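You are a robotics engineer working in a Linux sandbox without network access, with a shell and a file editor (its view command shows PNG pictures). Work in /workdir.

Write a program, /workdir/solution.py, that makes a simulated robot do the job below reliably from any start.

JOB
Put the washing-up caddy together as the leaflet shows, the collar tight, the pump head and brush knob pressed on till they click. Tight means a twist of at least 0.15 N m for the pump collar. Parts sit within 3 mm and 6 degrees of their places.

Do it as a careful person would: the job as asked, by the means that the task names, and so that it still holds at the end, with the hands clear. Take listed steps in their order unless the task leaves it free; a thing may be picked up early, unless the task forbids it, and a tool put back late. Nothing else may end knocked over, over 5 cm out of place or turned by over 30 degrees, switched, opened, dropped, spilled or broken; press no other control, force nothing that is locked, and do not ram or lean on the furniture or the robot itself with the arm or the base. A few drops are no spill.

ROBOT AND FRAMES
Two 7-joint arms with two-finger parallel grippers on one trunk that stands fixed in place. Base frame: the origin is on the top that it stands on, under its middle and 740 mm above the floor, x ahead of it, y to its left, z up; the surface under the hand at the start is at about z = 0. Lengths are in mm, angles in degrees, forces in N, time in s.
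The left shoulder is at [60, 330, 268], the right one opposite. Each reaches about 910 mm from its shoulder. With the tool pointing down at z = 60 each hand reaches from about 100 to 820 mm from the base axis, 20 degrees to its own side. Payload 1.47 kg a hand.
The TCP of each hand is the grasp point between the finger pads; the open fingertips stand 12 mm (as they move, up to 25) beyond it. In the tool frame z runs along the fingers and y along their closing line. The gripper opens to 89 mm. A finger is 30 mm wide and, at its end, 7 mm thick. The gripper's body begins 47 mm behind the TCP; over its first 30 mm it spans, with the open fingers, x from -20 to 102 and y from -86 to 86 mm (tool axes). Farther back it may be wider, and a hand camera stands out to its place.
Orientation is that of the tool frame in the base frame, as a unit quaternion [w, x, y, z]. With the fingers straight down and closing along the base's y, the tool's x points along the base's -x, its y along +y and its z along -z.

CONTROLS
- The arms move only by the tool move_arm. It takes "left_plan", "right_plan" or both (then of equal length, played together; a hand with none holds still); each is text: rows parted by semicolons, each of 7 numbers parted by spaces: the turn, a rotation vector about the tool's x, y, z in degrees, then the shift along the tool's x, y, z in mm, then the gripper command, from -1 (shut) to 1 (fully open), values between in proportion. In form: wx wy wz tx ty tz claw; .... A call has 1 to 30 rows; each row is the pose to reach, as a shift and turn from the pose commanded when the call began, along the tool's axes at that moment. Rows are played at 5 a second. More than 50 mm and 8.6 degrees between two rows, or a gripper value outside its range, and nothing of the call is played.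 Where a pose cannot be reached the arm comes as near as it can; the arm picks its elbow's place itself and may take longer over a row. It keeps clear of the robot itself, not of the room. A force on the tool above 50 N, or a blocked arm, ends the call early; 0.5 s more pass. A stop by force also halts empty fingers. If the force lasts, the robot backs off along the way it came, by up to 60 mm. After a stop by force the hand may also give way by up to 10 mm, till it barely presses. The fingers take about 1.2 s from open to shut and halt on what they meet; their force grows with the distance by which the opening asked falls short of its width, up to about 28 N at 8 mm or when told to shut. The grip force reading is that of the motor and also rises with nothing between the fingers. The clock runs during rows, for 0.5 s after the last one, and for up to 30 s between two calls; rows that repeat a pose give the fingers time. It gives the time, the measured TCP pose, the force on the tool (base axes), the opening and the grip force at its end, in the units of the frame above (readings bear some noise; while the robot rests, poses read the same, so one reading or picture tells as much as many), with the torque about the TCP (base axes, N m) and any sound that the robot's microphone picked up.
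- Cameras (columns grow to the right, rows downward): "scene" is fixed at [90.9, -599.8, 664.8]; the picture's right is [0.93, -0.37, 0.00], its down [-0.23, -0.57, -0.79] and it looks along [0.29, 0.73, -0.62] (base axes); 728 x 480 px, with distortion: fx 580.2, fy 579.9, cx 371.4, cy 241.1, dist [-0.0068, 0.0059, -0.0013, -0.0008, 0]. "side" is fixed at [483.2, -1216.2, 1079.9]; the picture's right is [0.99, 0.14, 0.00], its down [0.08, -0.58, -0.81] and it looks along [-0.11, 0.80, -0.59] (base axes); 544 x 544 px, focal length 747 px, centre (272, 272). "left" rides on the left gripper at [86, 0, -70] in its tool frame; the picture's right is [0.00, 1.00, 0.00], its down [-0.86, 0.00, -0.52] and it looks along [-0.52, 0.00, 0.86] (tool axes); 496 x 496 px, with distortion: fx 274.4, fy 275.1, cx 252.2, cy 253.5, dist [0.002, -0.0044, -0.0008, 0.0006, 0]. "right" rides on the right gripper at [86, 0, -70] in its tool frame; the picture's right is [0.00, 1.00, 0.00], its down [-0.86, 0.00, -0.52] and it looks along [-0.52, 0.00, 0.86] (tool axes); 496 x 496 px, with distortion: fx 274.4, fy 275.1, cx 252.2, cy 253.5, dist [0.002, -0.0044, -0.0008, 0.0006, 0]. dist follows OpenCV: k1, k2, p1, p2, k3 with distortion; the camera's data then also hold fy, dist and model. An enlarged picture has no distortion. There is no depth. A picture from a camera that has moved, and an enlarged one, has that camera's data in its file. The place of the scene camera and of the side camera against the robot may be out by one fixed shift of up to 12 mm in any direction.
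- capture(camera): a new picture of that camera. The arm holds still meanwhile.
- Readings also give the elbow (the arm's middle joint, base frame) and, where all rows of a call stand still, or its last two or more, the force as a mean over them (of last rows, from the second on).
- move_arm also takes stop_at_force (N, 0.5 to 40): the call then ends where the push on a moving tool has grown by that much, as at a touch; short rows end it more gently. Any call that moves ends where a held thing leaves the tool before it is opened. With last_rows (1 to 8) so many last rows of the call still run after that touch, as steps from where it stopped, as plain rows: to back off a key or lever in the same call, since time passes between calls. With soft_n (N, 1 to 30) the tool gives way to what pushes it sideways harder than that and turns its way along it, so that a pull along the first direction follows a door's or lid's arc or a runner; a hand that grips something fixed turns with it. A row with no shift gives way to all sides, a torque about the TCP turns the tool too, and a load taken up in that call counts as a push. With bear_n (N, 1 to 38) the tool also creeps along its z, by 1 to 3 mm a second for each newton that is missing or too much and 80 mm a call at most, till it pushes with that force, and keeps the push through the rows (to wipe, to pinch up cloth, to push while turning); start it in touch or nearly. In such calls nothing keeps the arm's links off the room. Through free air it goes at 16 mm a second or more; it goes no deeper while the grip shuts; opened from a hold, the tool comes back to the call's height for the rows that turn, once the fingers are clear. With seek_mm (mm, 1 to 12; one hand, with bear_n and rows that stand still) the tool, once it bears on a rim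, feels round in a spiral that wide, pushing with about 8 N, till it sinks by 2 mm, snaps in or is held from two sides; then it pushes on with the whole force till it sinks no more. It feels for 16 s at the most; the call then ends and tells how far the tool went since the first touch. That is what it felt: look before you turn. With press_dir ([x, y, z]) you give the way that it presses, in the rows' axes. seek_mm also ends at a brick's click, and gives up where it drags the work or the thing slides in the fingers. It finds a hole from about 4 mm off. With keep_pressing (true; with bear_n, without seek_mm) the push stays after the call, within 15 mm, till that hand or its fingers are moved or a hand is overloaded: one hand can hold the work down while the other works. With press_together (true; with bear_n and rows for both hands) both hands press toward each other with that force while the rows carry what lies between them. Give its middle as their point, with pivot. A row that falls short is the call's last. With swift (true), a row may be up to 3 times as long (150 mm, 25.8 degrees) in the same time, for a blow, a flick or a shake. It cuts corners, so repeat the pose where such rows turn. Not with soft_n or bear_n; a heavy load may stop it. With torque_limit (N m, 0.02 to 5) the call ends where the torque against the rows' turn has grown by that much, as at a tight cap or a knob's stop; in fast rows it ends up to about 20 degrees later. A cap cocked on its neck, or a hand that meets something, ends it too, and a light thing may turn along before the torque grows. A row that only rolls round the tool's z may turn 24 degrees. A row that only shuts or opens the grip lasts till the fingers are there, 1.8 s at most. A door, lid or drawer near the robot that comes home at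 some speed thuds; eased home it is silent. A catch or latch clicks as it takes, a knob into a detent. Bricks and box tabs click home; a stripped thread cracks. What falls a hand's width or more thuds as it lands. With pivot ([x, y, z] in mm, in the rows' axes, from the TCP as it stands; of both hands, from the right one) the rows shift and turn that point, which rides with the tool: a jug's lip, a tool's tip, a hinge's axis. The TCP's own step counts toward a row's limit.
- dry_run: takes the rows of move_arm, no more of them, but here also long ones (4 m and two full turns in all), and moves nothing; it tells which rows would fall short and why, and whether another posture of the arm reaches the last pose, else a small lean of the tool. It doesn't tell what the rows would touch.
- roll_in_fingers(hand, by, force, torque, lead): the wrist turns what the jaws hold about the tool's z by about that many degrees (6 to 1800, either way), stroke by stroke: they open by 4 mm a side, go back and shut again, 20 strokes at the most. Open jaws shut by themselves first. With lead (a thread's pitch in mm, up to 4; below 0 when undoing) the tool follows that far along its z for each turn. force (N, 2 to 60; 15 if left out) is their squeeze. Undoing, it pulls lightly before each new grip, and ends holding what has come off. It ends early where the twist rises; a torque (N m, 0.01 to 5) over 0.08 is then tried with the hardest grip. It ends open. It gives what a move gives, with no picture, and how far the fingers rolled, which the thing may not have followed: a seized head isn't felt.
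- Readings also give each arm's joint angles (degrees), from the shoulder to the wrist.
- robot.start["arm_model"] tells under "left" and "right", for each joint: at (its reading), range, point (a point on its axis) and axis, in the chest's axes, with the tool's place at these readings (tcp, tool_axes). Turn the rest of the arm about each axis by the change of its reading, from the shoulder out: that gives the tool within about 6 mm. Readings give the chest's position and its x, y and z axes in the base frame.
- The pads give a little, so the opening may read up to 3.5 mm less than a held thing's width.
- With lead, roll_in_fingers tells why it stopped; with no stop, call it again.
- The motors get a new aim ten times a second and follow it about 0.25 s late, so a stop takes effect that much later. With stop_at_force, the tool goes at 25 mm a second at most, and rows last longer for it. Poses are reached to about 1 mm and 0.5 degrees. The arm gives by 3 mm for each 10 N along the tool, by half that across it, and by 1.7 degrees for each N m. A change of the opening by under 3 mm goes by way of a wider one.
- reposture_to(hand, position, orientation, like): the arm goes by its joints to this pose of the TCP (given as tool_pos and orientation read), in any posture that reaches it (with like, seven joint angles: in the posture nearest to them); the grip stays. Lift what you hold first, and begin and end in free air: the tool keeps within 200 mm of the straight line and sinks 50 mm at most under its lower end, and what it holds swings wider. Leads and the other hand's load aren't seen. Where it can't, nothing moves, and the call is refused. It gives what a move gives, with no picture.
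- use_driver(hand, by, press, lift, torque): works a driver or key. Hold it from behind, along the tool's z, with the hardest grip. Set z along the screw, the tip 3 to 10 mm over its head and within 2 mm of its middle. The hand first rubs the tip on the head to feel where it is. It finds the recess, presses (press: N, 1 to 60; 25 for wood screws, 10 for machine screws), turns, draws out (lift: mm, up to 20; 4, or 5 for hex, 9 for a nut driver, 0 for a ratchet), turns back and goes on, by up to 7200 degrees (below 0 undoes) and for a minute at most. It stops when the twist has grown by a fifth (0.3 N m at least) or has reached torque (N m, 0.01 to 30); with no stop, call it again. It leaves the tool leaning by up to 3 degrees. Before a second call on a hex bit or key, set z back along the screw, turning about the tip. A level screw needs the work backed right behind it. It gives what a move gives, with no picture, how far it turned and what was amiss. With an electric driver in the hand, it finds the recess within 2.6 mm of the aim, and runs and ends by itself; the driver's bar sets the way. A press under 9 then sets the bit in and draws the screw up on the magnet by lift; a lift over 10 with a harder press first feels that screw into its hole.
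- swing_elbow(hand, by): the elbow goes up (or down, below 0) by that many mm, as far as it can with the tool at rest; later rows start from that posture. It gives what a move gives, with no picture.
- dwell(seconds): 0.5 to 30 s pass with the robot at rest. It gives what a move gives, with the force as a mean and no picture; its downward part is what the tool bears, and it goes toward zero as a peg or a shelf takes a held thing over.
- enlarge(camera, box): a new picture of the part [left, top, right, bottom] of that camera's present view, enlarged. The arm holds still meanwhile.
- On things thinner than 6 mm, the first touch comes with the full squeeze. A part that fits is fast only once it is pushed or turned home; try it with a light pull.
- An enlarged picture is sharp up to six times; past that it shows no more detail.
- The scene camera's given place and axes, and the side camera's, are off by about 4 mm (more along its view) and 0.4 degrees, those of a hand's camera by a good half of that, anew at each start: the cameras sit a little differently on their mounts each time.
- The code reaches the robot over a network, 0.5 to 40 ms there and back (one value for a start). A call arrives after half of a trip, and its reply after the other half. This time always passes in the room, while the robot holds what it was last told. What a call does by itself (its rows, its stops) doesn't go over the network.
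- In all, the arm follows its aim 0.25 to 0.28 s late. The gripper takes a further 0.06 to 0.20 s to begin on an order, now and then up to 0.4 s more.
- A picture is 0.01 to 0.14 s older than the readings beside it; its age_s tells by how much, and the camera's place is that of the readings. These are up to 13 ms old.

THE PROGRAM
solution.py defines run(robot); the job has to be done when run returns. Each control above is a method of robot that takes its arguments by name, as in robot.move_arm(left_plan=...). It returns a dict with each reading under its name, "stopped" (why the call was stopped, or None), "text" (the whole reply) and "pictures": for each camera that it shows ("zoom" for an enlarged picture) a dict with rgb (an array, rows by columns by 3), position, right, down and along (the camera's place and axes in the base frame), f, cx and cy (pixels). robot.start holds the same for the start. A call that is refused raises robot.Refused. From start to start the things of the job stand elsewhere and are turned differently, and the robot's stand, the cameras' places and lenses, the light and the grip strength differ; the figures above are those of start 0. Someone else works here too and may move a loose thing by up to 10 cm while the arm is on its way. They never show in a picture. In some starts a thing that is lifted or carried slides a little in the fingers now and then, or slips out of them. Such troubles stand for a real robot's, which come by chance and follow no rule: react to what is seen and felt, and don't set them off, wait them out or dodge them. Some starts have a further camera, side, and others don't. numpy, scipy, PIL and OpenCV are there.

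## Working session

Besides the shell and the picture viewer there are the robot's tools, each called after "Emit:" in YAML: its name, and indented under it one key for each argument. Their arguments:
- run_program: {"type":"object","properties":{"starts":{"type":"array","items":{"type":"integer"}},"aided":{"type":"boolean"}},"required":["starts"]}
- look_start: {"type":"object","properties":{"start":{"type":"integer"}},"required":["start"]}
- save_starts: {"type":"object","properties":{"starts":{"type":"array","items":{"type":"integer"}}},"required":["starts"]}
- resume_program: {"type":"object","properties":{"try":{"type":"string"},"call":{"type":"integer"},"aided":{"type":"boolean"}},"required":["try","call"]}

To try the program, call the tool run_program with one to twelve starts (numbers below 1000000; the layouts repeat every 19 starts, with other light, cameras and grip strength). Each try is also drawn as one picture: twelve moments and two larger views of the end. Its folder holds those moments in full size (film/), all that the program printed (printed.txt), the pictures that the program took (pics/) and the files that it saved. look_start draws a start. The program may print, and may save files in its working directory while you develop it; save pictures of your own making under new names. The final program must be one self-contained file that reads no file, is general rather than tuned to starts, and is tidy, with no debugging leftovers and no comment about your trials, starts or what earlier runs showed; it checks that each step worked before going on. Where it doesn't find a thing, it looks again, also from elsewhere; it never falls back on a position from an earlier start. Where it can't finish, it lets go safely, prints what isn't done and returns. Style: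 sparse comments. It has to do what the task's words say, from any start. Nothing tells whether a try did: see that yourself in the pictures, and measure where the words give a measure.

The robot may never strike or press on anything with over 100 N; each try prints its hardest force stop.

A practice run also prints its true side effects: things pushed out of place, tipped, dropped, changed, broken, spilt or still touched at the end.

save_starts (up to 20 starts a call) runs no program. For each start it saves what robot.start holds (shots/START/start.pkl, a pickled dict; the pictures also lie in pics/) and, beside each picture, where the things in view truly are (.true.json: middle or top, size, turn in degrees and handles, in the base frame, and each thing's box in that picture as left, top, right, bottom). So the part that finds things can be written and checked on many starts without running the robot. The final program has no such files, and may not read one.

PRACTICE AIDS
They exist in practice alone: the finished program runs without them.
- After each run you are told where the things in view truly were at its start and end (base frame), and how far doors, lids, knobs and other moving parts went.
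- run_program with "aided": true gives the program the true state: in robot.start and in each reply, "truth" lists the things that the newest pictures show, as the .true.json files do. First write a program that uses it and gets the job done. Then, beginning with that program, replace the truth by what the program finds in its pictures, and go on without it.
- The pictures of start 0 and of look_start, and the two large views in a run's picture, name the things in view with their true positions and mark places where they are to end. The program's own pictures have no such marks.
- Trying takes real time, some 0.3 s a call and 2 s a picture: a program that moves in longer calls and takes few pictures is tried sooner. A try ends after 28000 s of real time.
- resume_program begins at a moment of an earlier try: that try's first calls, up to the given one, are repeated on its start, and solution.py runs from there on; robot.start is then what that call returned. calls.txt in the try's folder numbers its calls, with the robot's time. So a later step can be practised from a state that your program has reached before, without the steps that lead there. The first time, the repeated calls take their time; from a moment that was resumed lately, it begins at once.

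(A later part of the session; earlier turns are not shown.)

```bash
cd /workdir && ls && wc -l src/*.py && cat build.sh buildd.sh && cat dev/note.py dev/drop.py dev/drops.json
```

```text
build.sh
buildd.sh
dev
last.sh
mont.py
pics
runs
shots
solution.py
src
start0
v
   124 src/10_geom.py
    85 src/20_kin.py
   127 src/25_solid.py
    99 src/30_mesh.py
   142 src/40_things.py
   255 src/50_vision.py
   166 src/55_scene.py
   313 src/60_arm.py
   230 src/65_plan.py
   184 src/70_rig.py
   356 src/80_job.py
  2081 total
#!/bin/sh
# build.sh [state.pkl]: debug build, optionally resuming from a saved state
cd /workdir && cat src/*.py dev/note.py > solution.py
[ -n "$1" ] && python -c "
import base64,zlib,sys
print('_STATE=pickle.loads(zlib.decompress(base64.b64decode(%r)))'%base64.b64encode(zlib.compress(open('$1','rb').read())).decode())" >> solution.py
python -c "import ast;ast.parse(open('solution.py').read())"
#!/bin/sh
cd /workdir && ./build.sh && cat dev/drop.py >> solution.py


import pickle,time,base64,zlib
np.set_printoptions(precision=1,suppress=True,linewidth=170)
_N=[0];_T0=time.time();_JOB=[None];_STATE=None
def _log(s): open('notes.txt','a').write(s+'\n')
def note(tag,thing=None,score=None,T=None,views=None,was=None,reach=None,text=None):
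    job=_JOB[0]
    if not isinstance(thing,Thing): _log(f'# c{job.calls} {tag} {thing} {score} {T}');return
    s=f'#{_N[0]} c{job.calls} {time.time()-_T0:.0f}s {tag} {thing.name} {score:.2f}'
    if T is not None:
        if was is not None:
            if views: T=thing.nearest_twin(T,was)
            s+=f' d{T[:3,3]-was[:3,3]} r{rotvec(T[:3,:3]@was[:3,:3].T)}'
        else: s+=f' {T[:3,3]} z{np.round(T[:3,2]*100).astype(int)} x{heading(T[:3,0]):.0f}'
    if reach: s+=f' {reach.arm.hand} w{reach.grasp.width} tilt{angle(reach.grasp.tool[:3,2],-Z):.0f} c{reach.cost:.0f}'
    if text: s+=' '+text[:80]
    if tag in('lowered','felt','pushed'): s+=' '+' '.join(l[:60] for l in job.reading['text'].split('\n') if 'heard' in l)
    if tag=='calibrated': s+=str([np.r_[a.mount[:3,3],10*rotvec(a.mount[:3,:3])] for a in job.arms])
    _log(s)
    if views:
        pickle.dump(dict(tag=tag,name=thing.name,T=T,was=was,score=score,others={o.name:o.pose for o in job.scene.others(thing)},views=[dict(rgb=v.rgb,f=v.f,centre=v.centre,given=v.given,mount=v.arm.mount,offset=v.arm.offset,colour=v.arm.table_colour,frames=v.blinds.frames,sizes=v.blinds.sizes,hand=v.arm.hand) for v in views]),open(f'n{_N[0]}.pkl','wb'))
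    _N[0]+=1
_PLAIN=(type(None),bool,int,float,str,np.ndarray,np.floating,np.bool_)
def _plain(o): return {k:v for k,v in vars(o).items() if isinstance(v,_PLAIN) or (isinstance(v,list) and all(isinstance(x,_PLAIN) for x in v) and k not in('rests','holds'))}
def _dump(job):
    S=job.scene;start=dict(job.start0);start['pictures']={h:{**start['pictures'][h],'rgb':np.zeros((len(start['pictures'][h]['rgb']),1))} for h in HANDS}
    return dict(start=start,reading={k:v for k,v in job.reading.items() if k!='pictures'},job={k:v for k,v in _plain(job).items()},
        things={t.name:{k:v for k,v in _plain(t).items() if k in('pose','sure','fitted','fast','clicked','tries')} for t in (*S.fixtures,*S.parts)},cloths=(S.cloths.frames,S.cloths.sizes),
        arms=[(_plain(a),a.part and a.part.name) for a in job.arms])
def _load(job,st):
    S=job.scene;T={t.name:t for t in (*S.fixtures,*S.parts)}
    for n,d in st['things'].items(): vars(T[n]).update(d)
    S.cloths=Solids(*st['cloths']);vars(job).update(st['job']);job.reading=st['reading']
    for a,(d,p) in zip(job.arms,st['arms']): a.aim=a.tool;vars(a).update(d);a.part=T.get(p)
_init,_call,_advance,_stock,_recover=Rig.__init__,Rig.call,Job.advance,Rig.take_stock,Job.recover
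def _i(self,robot):
    self.calls=0;_JOB[0]=self
    if _STATE:
        class R: start=_STATE['start']
        _init(self,R);self.robot=robot
    else: _init(self,robot)
    self.start0=self.reading
def _c(self,control,**k):
    r=_call(self,control,**k);self.calls+=1
    extra=[l[:150] for l in r['text'].split('\n') if 'heard' in l or 'reach' in l]
    if [e for e in extra if 'snap' not in e] or (r['stopped'] and 'stop_at_force' not in k): _log(f'   c{self.calls} {control} {str(r["stopped"])[:100]} {extra}')
    open('trace.txt','a').write(f'c{self.calls} {control} '+' '.join(f'{a}={np.round(b,0) if isinstance(b,list) else b}' for a,b in k.items() if 'plan' not in a and a not in('orientation','position'))+''.join(f' | {h[0]} {r[h+"_tool_pos"]} w{r[h+"_width"]} F{r[h+"_force"]}' for h in HANDS if h+'_tool_pos' in r and (k.get('hand')==h or h+'_plan' in k))+(f' STOP {r["stopped"][:60]}' if r['stopped'] else '')+'\n')
    return r
def _a(self): pickle.dump(_dump(self),open(f's{self.calls}.pkl','wb'));return _advance(self)
def _r(self): pickle.dump(_dump(self),open(f's{self.calls}.pkl','wb'));return _recover(self)
def _s(self):
    if _STATE and not self.calibrated: _load(self,_STATE);self.calibrated=True
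    else: _stock(self)
Rig.__init__,Rig.call,Job.advance,Rig.take_stock,Job.recover=_i,_c,_a,_s,_r
_print=print
def print(*a):
    _print(*a);_log('>> '+' '.join(map(str,a)))
import os,json
_START=int(os.getcwd().split('start')[-1].split('_')[0]) if 'start' in os.getcwd() else -1
_DROPS=json.load(open('/workdir/dev/drops.json')).get(str(_START),[]) if not _STATE else []
_rep=Arm.reposture
def _d(self,q,T):
    if self.part and self.part.name in _DROPS and not self.other.part and self.other.parked:
        _DROPS.remove(self.part.name);s=np.random.default_rng(_START+len(_DROPS)).uniform(0.3,1);q=self.joints+s*(q-self.joints)
        _rep(self,q,self.chain.forward(q));_log(f'FORCED DROP {self.part.name} at {self.tool[:3,3]}')
        self.grip(self.width+15);self.grip(0)
    return _rep(self,q,T)
Arm.reposture=_d
{"38": ["pump", "pump head", "brush head", "rail"], "39": ["bottle", "collar", "grate", "knob"], "40": ["pump", "pump head", "brush head", "rail"], "41": ["bottle", "collar", "grate", "knob"], "42": ["pump", "collar", "knob", "rail"], "43": ["pump", "brush head", "knob", "rail"]}
```

```bash
cd /workdir && cat src/10_geom.py src/20_kin.py src/25_solid.py src/30_mesh.py
```

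```text
import collections
import functools
import itertools

import cv2
import numpy as np
from scipy import ndimage
from scipy.optimize import least_squares
from scipy.sparse.csgraph import dijkstra
from scipy.spatial.transform import Rotation

X, Y, Z = np.eye(3)
HANDS = ('left', 'right')


# ---------------------------------------------------------------- geometry

def dot(a, b):
    return np.einsum('...i,...i', a, b)


def cross(a, b):
    a, b = np.asarray(a), np.asarray(b)
    return a.take([1, 2, 0], -1) * b.take([2, 0, 1], -1) - a.take([2, 0, 1], -1) * b.take([1, 2, 0], -1)


def length(v):
    return np.sqrt(dot(v, v))


def unit(v):
    v = np.asarray(v, float)
    return v / (length(v)[..., None] + 1e-12)


def rot(axis, degrees):
    """Rotation matrices about one axis, for one angle or an array of them."""
    a = np.radians(np.asarray(degrees, float))[..., None, None]
    k = cross(np.eye(3), unit(axis))
    return np.eye(3) + np.sin(a) * k + (1 - np.cos(a)) * (k @ k)


def rotvec(R):
    return Rotation.from_matrix(R).as_rotvec(degrees=True)


def from_rotvec(w):
    return Rotation.from_rotvec(w, degrees=True).as_matrix()


def pose(p=(0, 0, 0), R=np.eye(3)):
    p, R = np.asarray(p, float), np.asarray(R, float)
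    T = np.zeros(np.broadcast_shapes(p.shape[:-1], R.shape[:-2]) + (4, 4))
    T[..., :3, :3], T[..., :3, 3], T[..., 3, 3] = R, p, 1
    return T


def turn(axis, degrees):
    return pose(R=rot(axis, degrees))


def inv(T):
    R = np.swapaxes(T[..., :3, :3], -1, -2)
    return pose(-(R @ T[..., :3, 3:])[..., 0], R)


def apply(T, points):
    return np.asarray(points, float) @ np.swapaxes(T[..., :3, :3], -1, -2) + (
        T[..., None, :3, 3] if T.ndim > 2 else T[:3, 3])


def shifted(T, v):
    return pose(T[..., :3, 3] + v, T[..., :3, :3])


def angle(a, b):
    return np.degrees(np.arccos(np.clip(np.sum(unit(a) * unit(b), -1), -1, 1)))


def wrap(degrees, period=360):
    return (degrees + period / 2) % period - period / 2


def heading(v):
    return np.degrees(np.arctan2(v[1], v[0]))


def align(a, b):
    """The smallest rotation that takes direction a to direction b."""
    axis = cross(a, b)
    if length(axis) < 1e-9:
        axis = cross(a, [0.6, 0.64, 0.48])
    return rot(axis, angle(a, b))


def gap(A, B):
    """Distance and angle between two poses."""
    return length(A[:3, 3] - B[:3, 3]), length(rotvec(A[:3, :3].T @ B[:3, :3]))


def between(A, B, s):
    return pose(A[:3, 3] + s * (B[:3, 3] - A[:3, 3]), A[:3, :3] @ from_rotvec(s * rotvec(A[:3, :3].T @ B[:3, :3])))


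def about(point, R):
    """Turns about a point."""
    return pose(point - R @ point, R)


def lattice(*axes):
    return np.stack(np.meshgrid(*axes, indexing='ij'), -1).reshape(-1, len(axes))


def steps(half, step):
    return np.arange(-int(half / step), int(half / step) + 1) * step


def orthonormal(R):
    u, _, vt = np.linalg.svd(R)
    return u @ vt


DOWN = np.diag([-1.0, 1.0, -1.0])
CAMERA = pose([85.8, 0, -70.6], from_rotvec([-24.4, -24.4, 87.6]))


# ---------------------------------------------------------------- kinematics

def swing(axis, a, b):
    """The turn about axis that brings a nearest to b."""
    along = (a @ axis) * (b @ axis)
    return np.degrees(np.arctan2(cross(a, b) @ axis, np.sum(a * b, -1) - along))


def swing_twice(u, v, a, b, sign):
    """Turns about the square axes u and v (v first) that take a to b, and where they exist."""
    a, b = unit(a), unit(b)
    rest = 1 - (b @ u) ** 2 - (a @ v) ** 2
    c = (b @ u)[..., None] * u + (a @ v)[..., None] * v + (sign * np.sqrt(np.abs(rest)))[..., None] * cross(u, v)
    return swing(u, c, b), swing(v, a, c), rest > 0


class Chain:
    """One arm as seven screw axes in the base frame."""

    def __init__(self, model, chest):
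        self.zero = np.array(model['at'], float)
        self.low, self.high = np.array(model['range'], float).T
        self.points = apply(chest, model['point'])
        self.axes = unit(np.array(model['axis']) @ chest[:3, :3].T)
        self.tool = chest @ pose(model['tcp'], orthonormal(np.array(model['tool_axes']).T))
        self.shoulder, self.elbow, self.wrist = self.points[[1, 3, 5]]
        self.twists = pose(cross(self.points, self.axes), cross(np.eye(3), self.axes[:, None])) - np.diag([0, 0, 0, 1])

    def joint(self, i, change):
        a = np.radians(change)[..., None, None]
        return np.eye(4) + np.sin(a) * self.twists[i] + (1 - np.cos(a)) * (self.twists[i] @ self.twists[i])

    def links(self, q):
        turns = self.joint(slice(7), np.asarray(q, float) - self.zero)
        return list(itertools.accumulate(np.moveaxis(turns, -3, 0), np.matmul))

    def forward(self, q):
        return self.links(q)[-1] @ self.tool

    def jacobian(self, q):
        """The tool's pose, and how it changes with each joint."""
        links = np.stack(self.links(q), -3)
        tool = links[..., 6, :, :] @ self.tool
        axes = dot(links[..., :3, :3], self.axes[:, None])
        points = dot(links[..., :3, :3], self.points[:, None]) + links[..., :3, 3]
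        shift = np.radians(cross(axes, tool[..., None, :3, 3] - points))
        return tool, np.swapaxes(np.concatenate([shift, axes], -1), -1, -2)

    def postures(self, T, step=5.0):
        """All postures that reach T, sampled along the last joint."""
        last = np.repeat(np.arange(self.low[6] + 2, self.high[6], step) - self.zero[6], 4)
        wrist_sign, shoulder_sign = np.resize([1, -1], len(last)), np.resize([1, 1, -1, -1], len(last))
        A = T @ inv(self.tool) @ self.joint(6, -last)
        reach = length(apply(A, [self.wrist])[:, 0] - self.shoulder)
        axis = self.axes[3]
        upper, fore = self.shoulder - self.elbow, self.wrist - self.elbow
        cos = (upper @ upper + fore @ fore - reach ** 2) / (2 * length(upper) * length(fore))
        now = swing(axis, upper, fore)
        d4 = np.sign(now) * np.degrees(np.arccos(np.clip(cos, -1, 1))) - now
        a = apply(inv(A), [self.shoulder])[:, 0] - self.wrist
        b = apply(self.joint(3, -d4), [self.shoulder])[:, 0] - self.wrist
        d5, d6, ok = swing_twice(self.axes[4], self.axes[5], a, b, wrist_sign)
        R = A[:, :3, :3] @ np.swapaxes(rot(axis, d4) @ rot(self.axes[4], d5) @ rot(self.axes[5], d6), 1, 2)
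        d1, d2, ok2 = swing_twice(self.axes[0], self.axes[1], np.tile(self.axes[2], (len(last), 1)),
                                  R @ self.axes[2], shoulder_sign)
        R = np.swapaxes(rot(self.axes[0], d1) @ rot(self.axes[1], d2), 1, 2) @ R
        d3 = swing(self.axes[2], axis, R @ axis)
        middle = (self.low + self.high) / 2
        q = middle + wrap(np.stack([d1, d2, d3, d4, d5, d6, last], 1) + self.zero - middle)
        return q[ok & ok2 & (np.abs(cos) < 1) & (self.margin(q) > 0)]

    def margin(self, q):
        return np.minimum(q - self.low, self.high - q).min(-1)

    def follow(self, q, T, steps=4):
        """The postures that the least joint motion leads to when the tool goes straight to T."""
        q = np.array(q, float)
        for left in list(range(steps, 0, -1)) + [1]:
            now, J = self.jacobian(q)
            error = np.concatenate([(T - now)[..., :3, 3], rotvec((T @ inv(now))[..., :3, :3])], -1) / left
            Jt = np.swapaxes(J, -1, -2)
            q = q + (Jt @ np.linalg.solve(J @ Jt + 1e-3 * np.eye(6), error[..., None]))[..., 0]
        return q


# ---------------------------------------------------------------- collision shapes

class Solids:
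    """Convex pieces, each a box swept by a disc in its xy plane and by a ball."""

    def __init__(self, frames=np.zeros((0, 4, 4)), sizes=()):
        self.frames, self.sizes = np.asarray(frames, float), np.reshape(sizes, (-1, 5)).astype(float)
        self.half = self.sizes[:, :3] + self.sizes[:, 3:4] * [1, 1, 0] + self.sizes[:, 4:]

    def __add__(self, other):
        lead = np.broadcast_shapes(self.frames.shape[:-3], other.frames.shape[:-3])
        frames = [np.broadcast_to(s.frames, lead + s.frames.shape[-3:]) for s in (self, other)]
        return Solids(np.concatenate(frames, -3), np.vstack([self.sizes, other.sizes]))

    def at(self, T):
        return Solids(T[..., None, :, :] @ self.frames, self.sizes)

    def grown(self, by):
        return Solids(self.frames, self.sizes + [0, 0, 0, 0, by])

    def clearance(self, other, limit=40.0):
        """A lower bound of the distance to the other solids, for each placing of these."""
        lead = self.frames.shape[:-3]
        if not self.frames.size or not other.frames.size:
            return np.full(lead, float(limit))
        mine, back = self.frames.reshape(-1, len(self.sizes), 4, 4), inv(other.frames)
        local = np.moveaxis(apply(back, mine[..., :3, 3].reshape(-1, 3)), 0, 1)
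        far = length(np.maximum(np.abs(local) - other.half, 0)).reshape(len(mine), -1, len(other.sizes))
        pairs = np.array(np.nonzero(far < length(self.half)[:, None] + limit))
        result = np.full(len(mine), float(limit))
        for k, i, j in np.array_split(pairs, pairs.shape[1] // 2000 + 1, 1):
            np.minimum.at(result, k, separation(back[j] @ mine[k, i], self.sizes[i], other.sizes[j]))
        return result.reshape(lead)

    def hides(self, eye, points):
        """Which of the points are out of sight from eye; the camera's own housing does not count."""
        back = inv(self.frames)
        start = apply(back, [eye])
        run = apply(back, points) - start + 1e-9
        a, b = (-self.half[:, None] - start) / run, (self.half[:, None] - start) / run
        enter = np.maximum(np.minimum(a, b).max(2), 30 / length(points - eye))
        leave = np.minimum(np.maximum(a, b).min(2), 1)
        i, j = np.nonzero(enter < leave)
        share = enter[i, j, None] + (leave - enter)[i, j, None] * np.linspace(0, 1, 7)
        out = np.maximum(np.abs(start[i] + share[..., None] * run[i, j, None]) - self.sizes[i, None, :3], 0)
        across = np.maximum(np.hypot(out[..., 0], out[..., 1]) - self.sizes[i, 3:4], 0)
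        hidden = np.zeros(len(points), bool)
        hidden[j[(np.hypot(across, out[..., 2]) <= self.sizes[i, 4:] + 1e-6).any(1)]] = True
        return hidden


def separation(T, a, b):
    """The widest gap along a few axes between pieces a, placed at T, and pieces b at the origin."""
    R, p = T[:, :3, :3], T[:, :3, 3]
    own = np.swapaxes(R, 1, 2)
    near = p
    for _ in range(3):
        far = np.clip(near, -b[:, :3], b[:, :3])
        near = p + np.einsum('nij,nj->ni', R, np.clip(np.einsum('nij,nj->ni', own, far - p), -a[:, :3], a[:, :3]))
    link = near - far
    round_a = link - own[:, 2] * np.sum(link * own[:, 2], 1, keepdims=True)
    axes = unit(np.concatenate([own, np.broadcast_to(np.eye(3), own.shape),
                                cross(own[:, :, None], np.eye(3)).reshape(-1, 9, 3),
                                np.stack([link, link * [1, 1, 0], round_a], 1)], 1) + 1e-9)
    width = 0
    for n, size in ((np.abs(axes @ R), a), (np.abs(axes), b)):
        width = width + (n @ size[:, :3, None])[..., 0] + np.hypot(n[..., 0], n[..., 1]) * size[:, 3:4] + size[:, 4:]
    return (np.abs(axes @ p[..., None])[..., 0] - width).max(1)


def box(low, high, corner=0.0):
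    half = np.abs(np.subtract(high, low)) / 2
    return Solids([pose(np.add(low, high) / 2)], [*(half - [corner, corner, 0]), corner, 0])


def drum(radius, low, high):
    return box([-radius, -radius, low], [radius, radius, high], radius)


def rod(a, b, radius):
    run = np.subtract(b, a)
    return Solids([pose(np.add(a, b) / 2, align(Z, run))], [0, 0, length(run) / 2, 0, radius])


def joined(solids):
    return sum(solids, Solids())


def tip_reach(opening):
    """How far the fingertips stand beyond the TCP."""
    return np.sqrt(55 ** 2 - (opening / 2 - 9) ** 2) - 30


@functools.lru_cache(None)
def finger_solids(opening):
    y, tip = opening / 2, tip_reach(opening)
    one = box([-15, y, tip - 42], [15, y + 7, tip]) + box([-10, y + 1, tip - 45], [10, y + 13, tip - 6])
    return one + one.at(turn(Z, 180))


@functools.lru_cache(None)
def palm_solids(opening):
    y, tip = opening / 2, tip_reach(opening)
    links = (box([-16, y + 3, tip - 56], [16, y + 20, tip - 36]) + box([-14, y - 2, -75], [14, y + 33, tip - 50])
             + box([-12, 30, -100], [12, 54 + 0.74 * y, -40 - 0.35 * y]))
    return (links + links.at(turn(Z, 180)) + box([-21, -45, -100], [28, 45, -46], 8)
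            + box([-37, -51, -152], [38, 51, -90], 22) + box([-57, -18, -119], [-30, 18, -78])
            + box([-15, -15, -30], [15, 15, 0]).at(CAMERA) + rod([90, 0, -85], [37, 0, -120], 9)
            + box([-39, -54, -182], [39, 54, -150], 30))


def hand_solids(opening):
    return finger_solids(round(opening)) + palm_solids(round(opening))


def link_solids(chain):
    """Solids for the links that follow some of the joints, as they stand at the chain's zero."""
    point, axis = chain.points, chain.axes
    fore, down = axis[4] * np.sign(axis[4] @ (point[5] - point[3])), chain.tool[:3, 2]
    return {1: rod(point[1] - 60 * axis[1], point[1] + 60 * axis[1], 60) + rod(point[1], point[2], 62),
            3: rod(point[3] - 55 * axis[3], point[3] + 55 * axis[3], 62) + rod(point[3], point[5] - 240 * fore, 60),
            4: rod(point[5] - 260 * fore, point[5] - 150 * fore, 48)
            + rod(point[5] - 150 * fore - 15 * axis[5], point[5] - 55 * axis[5], 46)
            + rod(point[5] - 55 * axis[5], point[5] + 10 * axis[5], 44),
            5: rod(point[6] - 65 * down, point[6] - 110 * down, 42) + rod(point[5], point[6] - 90 * down, 42)}


# ---------------------------------------------------------------- shapes

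def loft(rings, bottom=True, top=True):
    """Triangles through rings of equally many points, listed from bottom to top, anticlockwise."""
    rings = np.asarray(rings, float)
    n, m = rings.shape[:2]
    i, j = np.meshgrid(np.arange(n - 1), np.arange(m), indexing='ij')
    a, b = (i * m + j).ravel(), (i * m + (j + 1) % m).ravel()
    k = np.arange(1, m - 1)
    faces = [np.stack([a, b, b + m], 1), np.stack([a, b + m, a + m], 1)]
    faces += bottom * [np.stack([0 * k, k + 1, k], 1)] + top * [np.stack([0 * k, k, k + 1], 1) + (n - 1) * m]
    return rings.reshape(-1, 3)[np.concatenate(faces)]


def lathe(profile, closed=True, sides=24):
    a = np.arange(sides) * 2 * np.pi / sides
    k = 2 / (1 + np.cos(np.pi / sides))
    return loft([np.stack([k * r * np.cos(a), k * r * np.sin(a), z + 0 * a], 1) for r, z in profile], closed, closed)


def outline(half_x, half_y, corner, z):
    a = np.radians([0, 30, 60, 90]) if corner else np.zeros(1)
    return np.concatenate([np.stack([sx * (half_x - corner) + corner * np.cos(a + k * np.pi / 2),
                                     sy * (half_y - corner) + corner * np.sin(a + k * np.pi / 2), z + 0 * a], 1)
                           for k, (sx, sy) in enumerate([(1, 1), (-1, 1), (-1, -1), (1, -1)])])


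def block(low, high, corner=0.0, edge=0.0, top=True):
    """A box with rounded upright edges (corner) and rounded top and bottom edges (edge)."""
    middle, half = np.add(low, high) / 2, np.subtract(high, low) / 2
    a = np.radians([0, 30, 60, 90]) if edge else np.zeros(1)
    levels = list(zip(edge * (1 - np.sin(a)), half[2] - edge * (1 - np.cos(a))))
    levels = [(inset, -z) for inset, z in levels] + levels[::-1]
    return middle + loft([outline(half[0] - inset, half[1] - inset, corner and max(corner - inset, 0.05), z)
                          for inset, z in levels], top=top)


def tube(path, radius, sides=12):
    """A round bar along a path in the yz plane."""
    path = np.asarray(path, float)
    legs = unit(np.diff(path, axis=0))
    across = cross(unit(np.vstack([legs[:1], legs]) + np.vstack([legs, legs[-1:]])), X)
    a = np.arange(sides)[:, None] * 2 * np.pi / sides
    return loft([p + radius * (np.cos(a) * X + np.sin(a) * n) for p, n in zip(path, across)])


class Mesh:
    """Triangles, and the edges among them that show in a picture: creases and outlines."""

    def __init__(self, *pieces, marks=(), crease=40):
        triangles = np.concatenate(pieces)
        self.vertices, faces = np.unique(np.round(triangles.reshape(-1, 3), 4), axis=0, return_inverse=True)
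        self.faces = faces.reshape(-1, 3)
        self.normals = unit(cross(triangles[:, 1] - triangles[:, 0], triangles[:, 2] - triangles[:, 0]))
        self.planes = dot(self.normals, triangles[:, 0])
        pairs = np.sort(self.faces[:, [[0, 1], [1, 2], [2, 0]]].reshape(-1, 2), 1)
        order = np.lexsort(pairs.T)
        same = np.flatnonzero((pairs[order[1:]] == pairs[order[:-1]]).all(1))
        sides = np.stack([order[same], order[same + 1]], 1) // 3
        bend = angle(self.normals[sides[:, 0]], self.normals[sides[:, 1]])
        self.edges = self.vertices[pairs[order[same]][bend > 1]]
        self.sides, self.sharp = sides[bend > 1], bend[bend > 1] > crease
        self.marks = np.concatenate([np.stack([m, np.roll(m, -1, 0)], 1) for m in marks] or [np.zeros((0, 2, 3))])
        self.middle = (self.vertices.min(0) + self.vertices.max(0)) / 2
        self.radius = length(self.vertices - self.middle).max()

    def facing(self, eye):
        return self.normals @ eye > self.planes

    def hides(self, eye, points, slack=0.4):
        """Which of the points lie behind this shape, seen from eye."""
        front = self.facing(eye)
        corners = (self.vertices - eye)[self.faces[front]]
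        walls = unit(cross(corners[:, [1, 2, 0]], corners)).astype(np.float32)
        ways = unit(points - eye)
        inside = ways.astype(np.float32) @ walls.transpose(1, 2, 0) > -1e-6
        i, j = np.nonzero(inside[0] & inside[1] & inside[2])
        normals = self.normals[front][j]
        under = self.planes[front][j] - dot(points[i], normals)
        hidden = np.zeros(len(points), bool)
        hidden[i[under > slack * np.maximum(-dot(ways[i], normals), 0.25)]] = True
        return hidden

    def contour(self, eye, count):
        """Up to count visible edge points, and their directions."""
        front = self.facing(eye)[self.sides]
        rim = front[:, 0] != front[:, 1]
        shown = rim | self.sharp & front[:, 0]
        edges = np.concatenate([self.edges[shown], self.marks])
        runs = edges[:, 1] - edges[:, 0]
        lengths = length(cross(runs, unit(edges[:, 0] - eye))) + 1e-9
        ends = np.cumsum(lengths)
        at = (np.arange(count) + 0.5) * ends[-1] / count
        k = np.searchsorted(ends, at)
        points = edges[k, 1] - runs[k] * ((ends[k] - at) / lengths[k])[:, None]
        seen = ~self.hides(eye, points)
        return points[seen], unit(runs[k][seen])
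```

```bash
cd /workdir && cat src/40_things.py src/50_vision.py
```

```text
# ---------------------------------------------------------------- things

class Thing:
    """A rigid thing, with z up from its foot.

    period: the turn about z after which it looks the same, 0 if it is round.
    tint: its colour against the table's, as in View.tinted; mark: where that shows, if not at its middle.
    rests: the directions that may point up when it lies still, each with how deep it then sits in its support.
    """

    def __init__(self, name, mesh, solids, period=360, tint=None, mark=None, rests=((Z, 0),)):
        self.name, self.mesh, self.solids, self.period, self.rests = name, mesh, solids, period, rests
        self.tint, self.mark = tint, mesh.middle if mark is None else mark
        self.pose, self.sure = None, False

    @property
    def middle(self):
        return apply(self.pose, self.mesh.middle)

    @property
    def twins(self):
        return turn(Z, np.arange(0, 360, self.period or 15))

    def nearest_twin(self, T, like):
        R = T[:3, :3].T @ like[:3, :3]
        spin = np.degrees(np.arctan2(R[1, 0] - R[0, 1], R[0, 0] + R[1, 1]))
        return T @ turn(Z, spin - wrap(spin, self.period) if self.period else spin)


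class Part(Thing):
    """A thing to be fitted.

    seat: where it belongs, in the base's frame. parent: what it goes into or onto.
    entry: how far it goes in; snug: how much of that is a close fit, if not all.
    holds: lines on it that the pads may take between them, as (width, one end, other end, closing directions).
    handles: the like, good for lifting it but not for fitting it. flat: whether the pads lie on flat faces.
    push: the force that takes it home. thread: how far it is then screwed down.
    """

    def __init__(self, *shape, seat, parent, entry, holds, handles=(), flat=False, snug=None, push=12, thread=0, **looks):
        super().__init__(*shape, **looks)
        self.seat, self.parent, self.entry, self.snug = seat, parent, entry, snug or entry
        self.holds, self.handles, self.flat, self.push, self.thread = holds, handles, flat, push, thread
        self.clicks = push >= CLICK
        self.fitted = self.fast = False


TEAL, AMBER = (-0.38, -0.32, 0.13, -1.2, 1.0), (0.4, 0.42, 0.36, -1.4, 0.6)
BLACK, BRIGHT = (-0.18, -0.28, 0.13, -3.0, -0.1), (-0.18, -0.27, 0.13, -0.7, 2.0)
CLOTHS = (0.54, -0.22, 0.16, -2.0, 1.0), (-0.01, 0.6, 0.2, -2.0, 1.0)
ROW = -9.3
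CLICK = 22


def slab(half_x, half_y, low, high, at=(0, 0)):
    return [at[0] - half_x, at[1] - half_y, low], [at[0] + half_x, at[1] + half_y, high]


def make_base():
    pieces, solids = [block(*slab(117.5, 52, 0, 35), 2, 2, top=False)], Solids()
    for x, half_x, half_y, floor, low, high in ((-80, 26.65, 26.65, 11, -117.5, -47), (0, 41.9, 30.9, 21, -47, 47),
                                                (80, 25.75, 25.75, 23, 47, 117.5)):
        rim = outline((high - low) / 2, 52, 0, 35) + (low + high) / 2 * X
        pieces.append(loft([np.clip(rim, [-115.5, -50, 0], [115.5, 50, 35])]
                           + [outline(half_x, half_y, 0, z) + [x, ROW, 0] for z in (35, floor)], bottom=False))
        solids += (box([low, -52, 0], [high, 52, floor]) + box([low, -52, 0], [x - half_x, 52, 35])
                   + box([x + half_x, -52, 0], [high, 52, 35]) + box([low, -52, 0], [high, ROW - half_y, 35])
                   + box([low, ROW + half_y, 0], [high, 52, 35]))
    holes = [rot(Z, np.arange(0, 360, 30)) @ [3.2, 0, 35] + [x, 37.7, 0] for x in (-35, 95)]
    return Thing('base', Mesh(*pieces, marks=holes), solids, tint=TEAL)


def make_fixtures():
    easel = np.array([[0, -96, 0], [0, 96, 0], [0, 60, 265]])
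    face = box([-210, 0, 0], [210, 30, length(easel[2] - easel[0])]).at(pose(easel[0], align(Z, easel[2] - easel[0])))
    leaflet = Thing('leaflet', Mesh(loft([easel - 210 * X, easel + 210 * X])),
                    face + box([-210, -60, 0], [210, 96, 60]) + box([-210, -10, 0], [210, 96, 145])
                    + box([-210, 60, 0], [210, 96, 265]))
    card, stand, thick = slab(85, 110, 0, 14), slab(19, 19, 14, 48, (40, 55.5)), slab(85, 110, 0, 24)
    return (make_base(), leaflet, Thing('pump packing', Mesh(block(*card), block(*stand)), box(*card) + box(*stand)),
            Thing('rail packing', Mesh(block(*thick)), box(*thick), period=180))


def make_parts(base):
    """The parts in the leaflet's order."""
    body = slab(25.7, 25.7, 0, 82)
    neck = lathe([(11.8, 82), (11.8, 96), (9.1, 96), (8.3, 94.5), (8.3, 82.5)])
    bottle = Part('bottle', Mesh(block(*body, 2.8, 2.8), neck), box(*body, 2.8) + drum(12, 82, 96),
                  period=90, tint=AMBER, rests=[(Z, 0), (X, 0)], seat=pose([-80, ROW, 11]), parent=base, entry=24,
                  flat=True, holds=[(51.4, 52 * Z, 79 * Z, [Y]), (51.4, 25 * Z, 52 * Z, [Y])],
                  handles=[(51.4, 3 * Z, 25 * Z, [Y])])

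    profile = [(2.6, 0), (2.6, 54.7), (7.4, 62.4), (7.4, 86), (11, 86), (11, 88.6), (6.05, 88.6), (6.05, 104),
               (3.45, 104), (3.45, 111), (2.3, 112.5)]
    pump = Part('pump', Mesh(lathe(profile)), drum(2.6, 0, 55) + drum(7.4, 55, 86) + drum(11, 86, 88.6)
                + drum(6.05, 88.6, 104) + drum(3.45, 104, 112.5),
                period=0, tint=BLACK, mark=100 * Z, rests=[(Z, 30), ((1, 0, 0.1), 0)], seat=pose([-80, ROW, 21]),
                parent=bottle, entry=86, snug=26, holds=[(12.1, 90 * Z, 104 * Z, [Y]), (14.8, 63 * Z, 84 * Z, [Y])])

    profile = [(6.76, 15), (12.5, 15), (12.5, 1), (13.5, 0), (16.1, 0), (16.1, 17), (6.76, 17), (6.76, 15)]
    collar = Part('collar', Mesh(lathe(profile, closed=False)), drum(16.1, 0, 17),
                  period=0, tint=BLACK, rests=[(Z, 0), (-Z, 0), (X, 0)], seat=pose([-80, ROW, 103]), parent=pump,
                  entry=31, snug=7, push=0, thread=8, holds=[(32.2, 0 * Z, 17 * Z, [Y])])

    profile = [(3.7, 8), (3.7, 1), (4.9, 0), (8.45, 0), (8.45, 8.8), (11, 11.9), (11, 20.8), (8.9, 23)]
    spout, around = ([9, -3.1, 14.9], [29.7, 3.1, 19.8]), rot(Z, np.arange(15, 360, 30)) @ Y
    head = Part('pump head', Mesh(lathe(profile), block(*spout)), drum(8.45, 0, 10) + drum(11, 10, 23) + box(*spout),
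                tint=BLACK, mark=12 * Z,
                rests=[(Z, 0), (-Z, 0), *[((-0.29, y, z), 0) for y in (1, -1) for z in (0, 0.22)]],
                seat=pose([-80, ROW, 125.2]), parent=pump, entry=9, push=CLICK,
                holds=[(22, 11.9 * Z, 20.8 * Z, around), (16.9, 0 * Z, 8.8 * Z, around)],
                handles=[(4.9, [13, 0, 17.3], [29, 0, 17.3], [Z])])

    fins = [([-32.5, -23.8, x - 1.3], [-1, 23.8, x + 1.3], 5.5) for x in (-34, 0, 34)]
    runners = [slab(41, 2.7, 0, 4.8, (0, y)) for y in (-27.3, 27.3)]
    grate = Part('grate', Mesh(*[block(*fin) @ rot(Y, 90).T for fin in fins], *[block(*runner) for runner in runners]),
                 joined([box(*fin).at(turn(Y, 90)) for fin in fins] + [box(*runner) for runner in runners]),
                 period=180, tint=BRIGHT, rests=[(Z, 0), (-Z, 0), ((0, 1, -0.28), 0), ((1, 0, -0.2), 0)],
                 seat=pose([0, ROW, 21]), parent=base, entry=14, flat=True,
                 holds=[(2.6, 12 * Z, 32 * Z, [X]), (2.6, [34, 0, 12], [34, 0, 32], [X, -X]), (70.6, 12 * Z, 32 * Z, [X])],
                 handles=[(60, [15, 0, 2.4], [41, 0, 2.4], [Y, -Y])])

    profile = [(25, 0), (22.6, 18), (23.5, 18), (23.5, 28.7), (22.3, 31), (5.95, 31), (5.95, 38.4), (4.9, 40)]
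    brush = Part('brush head', Mesh(lathe(profile)),
                 drum(25, 0, 6) + drum(24.2, 6, 11) + drum(23.5, 11, 31) + drum(6, 31, 40),
                 period=0, rests=[(Z, 0), ((1, 0, -0.05), 0), ((0.5, 0, -1), 0)], seat=pose([80, ROW, 23]),
                 parent=base, entry=12, holds=[(47, 18 * Z, 29 * Z, [Y])])

    profile = [(13, 0), (13, 8), (11, 12), (18, 17.1), (18, 28.1), (13.9, 34.2), (6, 37)]
    knob = Part('knob', Mesh(lathe(profile), crease=60), drum(13, 0, 11) + drum(18, 11, 32) + drum(14, 32, 37),
                period=0, rests=[(Z, 0), ((1, 0, 0.3), 0), (X, 0), ((1, 0, -0.67), 0), (-Z, 0)], seat=pose([80, ROW, 54]),
                parent=brush, entry=9, push=CLICK, holds=[(36, 17 * Z, 28 * Z, [Y])], handles=[(26, 0 * Z, 8 * Z, [Y])])

    half = np.array([65 * Y] + [[0, 51.4, 109.1] + rot(X, a) @ Y * 13.6 for a in range(0, 91, 18)])
    bar = np.array([[0, -12, 122.7], [0, 12, 122.7]])
    rail = Part('rail', Mesh(tube(np.vstack([half, half[::-1] * [1, -1, 1]]), 3)),
                rod(*bar * [1, 5, 1], 3) + rod([0, 65, 3], [0, 65, 120], 3) + rod([0, -65, 3], [0, -65, 120], 3),
                period=180, rests=[(Z, 20), (X, 0)], seat=pose([30, 37.7, 12.5], rot(Z, 90)), parent=base, entry=22,
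                holds=[(6, *bar, rot(Y, np.arange(-90, 91, 30)) @ X), (6, [0, 65, 60], [0, 65, 84], [Y, -Y])])
    return [bottle, pump, collar, head, grate, brush, knob, rail]


# ---------------------------------------------------------------- pictures

CHANNELS = np.array([[0.33, 0.33, 0.33], [1.2, -1.2, 0], [0, 1.2, -1.2]], np.float32)


def sample(image, pixels, border=cv2.BORDER_CONSTANT):
    return cv2.remap(image, pixels.astype(np.float32), None, cv2.INTER_LINEAR, borderMode=border)


def octave(pixels):
    return 2 ** (round(2 * np.log2(max(pixels, 1))) / 2)


class View:
    """A picture from a hand's camera, and the parts of the robot that stood in its way."""

    def __init__(self, picture, arm, blinds):
        self.rgb, self.f, self.centre = picture['rgb'], picture['f'], np.array([picture['cx'], picture['cy']])
        self.given = pose(picture['position'], orthonormal(np.transpose([picture[k] for k in ('right', 'down', 'along')])))
        self.arm, self.blinds = arm, blinds

    @property
    def pose(self):
        return self.arm.offset @ self.given @ self.arm.mount

    @property
    def eye(self):
        return self.pose[:3, 3]

    def project(self, points):
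        T = self.pose
        seen = (points - T[:3, 3]) @ T[:3, :3]
        return seen[..., :2] / np.maximum(seen[..., 2:], 1) * self.f + self.centre, seen[..., 2]

    def normals(self, points, directions):
        along = unit(self.project(points + 0.01 * directions)[0] - self.project(points)[0])
        return along[:, ::-1] * [1, -1]

    def frames(self, points, margin=2):
        pixels, depth = self.project(points)
        return (depth > 30) & (pixels > margin).all(-1) & (pixels < np.array(self.rgb.shape[1::-1]) - 1 - margin).all(-1)

    def shows(self, points, others):
        """Which of the points are in the picture and hidden neither by the robot nor by the other things."""
        shown = self.frames(points)
        if shown.any():
            shown[shown] = ~self.blinds.hides(self.eye, points[shown])
        for other in others:
            eye, local = apply(inv(other.pose), self.eye), apply(inv(other.pose), points)
            near = shown & (length(cross(unit(local - eye), other.mesh.middle - eye)) < other.mesh.radius)
            if near.any():
                shown[near] = ~other.mesh.hides(eye, local[near])
        return shown

    def contour(self, thing, T, count, others):
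        points, directions = thing.mesh.contour(apply(inv(T), self.eye), count)
        shown = self.shows(apply(T, points), others)
        return points[shown], directions[shown]

    @functools.lru_cache(24)
    def smooth(self, pixels):
        return cv2.GaussianBlur(self.rgb.astype(np.float32), (0, 0), 0.6 * pixels)

    @functools.lru_cache(60)
    def grain(self, pixels):
        """Edges within that distance, as the cosine and sine of twice their normal's angle; and a plane of ones."""
        fine = max(1.0, pixels / 2)
        image = np.log(self.smooth(fine) + 20) @ CHANNELS.T
        dx, dy = (cv2.Sobel(image, -1, *way, scale=fine / 4) for way in ((1, 0), (0, 1)))
        tensor = np.dstack([(dx * dx - dy * dy).sum(2), 2 * (dx * dy).sum(2), (dx * dx + dy * dy).sum(2)])
        tensor = cv2.GaussianBlur(tensor, (0, 0), 0.7 * pixels)
        tensor[..., :2] /= tensor[..., 2:] + 0.09 ** 2
        tensor[..., 2] = 1
        return tensor

    def colours(self):
        logs = np.log(self.smooth(1.5) + 4)
        return np.dstack([logs[..., 0] - logs[..., 1], logs[..., 1] - logs[..., 2], logs.mean(2)])

    @functools.lru_cache(40)
    def tinted(self, tint):
        """How many pixels away the tint is: log red/green, log green/blue, their spread, least and most log brightness."""
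        colours = self.colours() - self.arm.table_colour
        near = length(colours[..., :2] - tint[:2]) < tint[2]
        near &= (colours[..., 2] > tint[3]) & (colours[..., 2] < tint[4])
        return cv2.distanceTransform(1 - near.astype(np.uint8), cv2.DIST_L2, 3)

    def edges(self, points, directions, reach):
        """The picture's edges within reach of these: their pixels, normals and weights."""
        pixels, depth = self.project(points)
        normals = self.normals(points, directions)
        span = reach * self.f / np.median(depth)
        step = max(0.7, span / 8)
        count = max(3, int(np.ceil(span / step))) + 1
        across = np.arange(-count - 1, count + 2)
        along = np.array([-1.5, 0, 1.5]) * max(step, 1)
        grid = (pixels[:, None, None] + normals[:, None, None] * (across * step)[:, None, None]
                + (normals[:, ::-1] * [1, -1])[:, None, None] * along[:, None])
        profile = sample(self.smooth(octave(step)), grid.reshape(len(points), -1, 2), cv2.BORDER_REPLICATE)
        profile = profile.reshape(len(points), -1, 3, 3).mean(2)
        slope = length((profile[:, 2:] - profile[:, :-2]) @ CHANNELS.T) / (profile.mean((1, 2))[:, None] + 25)
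        a, b, c = slope[:, :-2], slope[:, 1:-1], slope[:, 2:]
        peak = (b >= a) & (b > c)
        offset = across[2:-2] + np.where(peak, 0.5 * (a - c) / np.minimum(a - 2 * b + c, -1e-9), 0)
        strength = peak * b / (b + 0.12)
        best = np.arange(len(points)), np.argmax(strength * np.exp(-0.5 * (offset / (0.6 * count)) ** 2), 1)
        return pixels + normals * (offset[best] * step)[:, None], normals, strength[best]


def doubled(normals):
    return np.stack([normals[:, 0] ** 2 - normals[:, 1] ** 2, 2 * normals[:, 0] * normals[:, 1]], 1)


# ---------------------------------------------------------------- fitting shapes to pictures

FREE = np.diag(1 / np.array([8, 8, 8, 15, 15, 15]) ** 2)
RESTING = np.diag(1 / np.array([8, 8, 0.05, 0.1, 0.1, 15]) ** 2)


def refine(thing, T, views, others, stiffness=FREE, reach=3.0):
    """The pose near T at which the thing's edges lie best on the pictures' edges."""
    middle = apply(T, thing.mesh.middle)
    start, change = T, np.zeros(6)
    for now in np.maximum(reach * np.array([1, 0.8, 0.6, 0.45, 0.3, 0.2, 0.15]), 0.6):
        rows = []
        for view in views:
            points, directions = view.contour(thing, T, 160, others)
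            if len(points) < 5:
                continue
            points, directions = apply(T, points), directions @ T[:3, :3].T
            found, normals, weight = view.edges(points, directions, now)
            pixels, depth = view.project(points)
            push = np.c_[normals, -np.sum(normals * (pixels - view.centre), 1) / view.f] @ view.pose[:3, :3].T
            rows.append(np.c_[push, np.radians(cross(points - middle, push)),
                              np.sum((found - pixels) * normals, 1) * depth / view.f, weight,
                              np.maximum(now / 5, 0.5 * depth / view.f)])
        if not rows:
            break
        rows = np.vstack(rows)
        J, (miss, weight, noise) = rows[:, :6], rows[:, 6:].T
        trust = weight / (4 * noise) ** 2
        for _ in range(4):
            step = np.linalg.solve(J.T @ (J * trust[:, None]) + stiffness, J.T @ (trust * miss) - stiffness @ change)
            trust = weight / ((4 * noise) ** 2 + 16 * (miss - J @ step) ** 2)
        change = change + step
        T = pose(middle + change[:3], from_rotvec(change[3:])) @ shifted(start, -middle)
    return T


def agreement(thing, T, views, others):
    """How well the thing's edges at T show in the pictures, from 0 to 1."""
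    total = count = 0
    for view in views:
        points, directions = view.contour(thing, T, 120, others)
        if len(points):
            points, directions = apply(T, points), directions @ T[:3, :3].T
            pixels, depth = view.project(points)
            grain = sample(view.grain(octave(0.6 * view.f / np.median(depth))), pixels[None])[0]
            total += np.sum(grain[:, :2] * doubled(view.normals(points, directions)))
            count += len(points)
    return total / (count + 10)


def match(thing, views, shapes, spots, step, others):
    """A rough agreement for each of the poses (shapes), shifted to each of the spots, which lie near each other."""
    sums = np.zeros((len(shapes), len(spots), 2), np.float32)
    centre = spots.mean(0)
    middles = spots + apply(shapes[0], thing.mesh.middle)
    close, small = np.ptp(spots, axis=0).max() < 12 * step, thing.mesh.radius < 70
    for view in views:
        scale = view.f / max(np.median(view.project(middles)[1]), 100)
        if small and not close:
            shown = view.shows(middles, others)
        else:
            shown = view.frames(middles, -(1.0 if close else 0.3) * thing.mesh.radius * scale)
        if not shown.any():
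            continue
        grain, camera = view.grain(octave(0.6 * step * scale)), view.pose
        lens = np.array([[view.f, 0, view.centre[0]], [0, view.f, view.centre[1]], Z]) @ camera[:3, :3].T
        shifts = (lens @ (spots[shown] - centre).T).astype(np.float32)
        for k, T in enumerate(shifted(shapes, centre)):
            if close:
                points, directions = view.contour(thing, T, 60 if small else 120, others)
            else:
                points, directions = thing.mesh.contour(apply(inv(T), camera[:3, 3]), 44 if small else 70)
            if not len(points):
                continue
            points, directions = apply(T, points), directions @ T[:3, :3].T
            u, v, w = shifts[:, :, None] + (lens @ (points - camera[:3, 3]).T).astype(np.float32)[:, None]
            found = cv2.remap(grain, u / np.abs(w), v / np.abs(w), cv2.INTER_NEAREST)
            weights = np.zeros((len(points), 3, 2), np.float32)
            weights[:, :2, 0], weights[:, 2, 1] = doubled(view.normals(points, directions)), 1
            sums[k, shown] += found.reshape(len(found), -1) @ weights.reshape(-1, 2)
    return sums[..., 0] / (sums[..., 1] + 25)


def best_fits(thing, views, others, guesses, stiffness, reach, count):
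    """Refines the best few of the scored poses, unlike ones and four a place at most; gives them scored anew."""
    chosen, corners = [], thing.mesh.vertices[::7]
    for _, T in sorted(guesses, key=lambda guess: -guess[0]):
        apart = [np.abs(apply(thing.nearest_twin(other, T) - T, corners)).max() for other in chosen]
        beside = sum(length(apply(other - T, thing.mesh.middle)) < thing.mesh.radius for other in chosen)
        if min(apart, default=np.inf) > 2 * reach and beside < 4:
            chosen.append(T)
            if len(chosen) == count:
                break
    fits = [refine(thing, T, views, others, stiffness, reach) for T in chosen]
    return sorted([(agreement(thing, T, views, others), T) for T in fits], key=lambda fit: -fit[0])


def peaks(scores, shapes, spots, count=30):
    flat = np.argsort(scores, axis=None)[-count:]
    return [(scores[k, i], shifted(shapes[k], spots[i])) for k, i in zip(*np.unravel_index(flat, scores.shape))]


def track(thing, T, views, others, offsets, step, turns=(np.eye(4),), stiffness=FREE):
    """The score and pose of a thing that is near T, give or take the offsets and turns."""
    shapes = np.array(turns) @ T
    guesses = peaks(match(thing, views, shapes, offsets, step, others), shapes, offsets, 200)
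    return best_fits(thing, views, others, [(1, T)] + guesses, stiffness, 1.2 * step, 4)[0]


def calibrate(arms, base, views, others):
    """Corrects the hand cameras' places so that their pictures of the base agree; gives the mean miss that is left."""
    start, sightings = base.pose, []
    for view in views:
        score, T = track(base, start, [view], others, lattice(*3 * [steps(7, 1.75)]), 1.75)
        if score > 0.35:
            points, directions = view.contour(base, T, 400, others)
            sightings.append((view, points, *view.edges(apply(T, points), directions @ T[:3, :3].T, 0.5)))
    if any(sum(seen[0].arm is arm for seen in sightings) < 2 for arm in arms):
        return np.inf
    spread = np.r_[50, 50, 50, np.tile([2, 2, 4, 0.4, 0.4, 0.4, 0.6, 0.6, 0.6, 0.05, 0.05, 0.05], len(arms))]

    def misses(x):
        base.pose = start @ pose([x[0], x[1], 0], rot(Z, x[2]))
        for arm, (shift, twist, offset, lean) in zip(arms, x[3:].reshape(-1, 4, 3)):
            arm.mount = pose(shift, from_rotvec(twist))
            arm.offset = shifted(about(start[:3, 3], from_rotvec(lean)), offset)
        parts = []
        for view, points, found, normals, weight in sightings:
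            pixels, depth = view.project(apply(base.pose, points))
            parts.append(dot(found - pixels, normals) * depth / view.f * weight)
        return np.concatenate(parts)

    def residuals(x, trust):
        return np.r_[misses(x) * trust, x / spread]

    x, trust = np.zeros(len(spread)), 1.0
    for noise in (1.0, 0.3, 0.2):
        x = least_squares(residuals, x, x_scale=spread, args=(trust,), max_nfev=6).x
        trust = 1 / np.hypot(noise, misses(x)) / 4
    return np.abs(misses(x)).mean()
```

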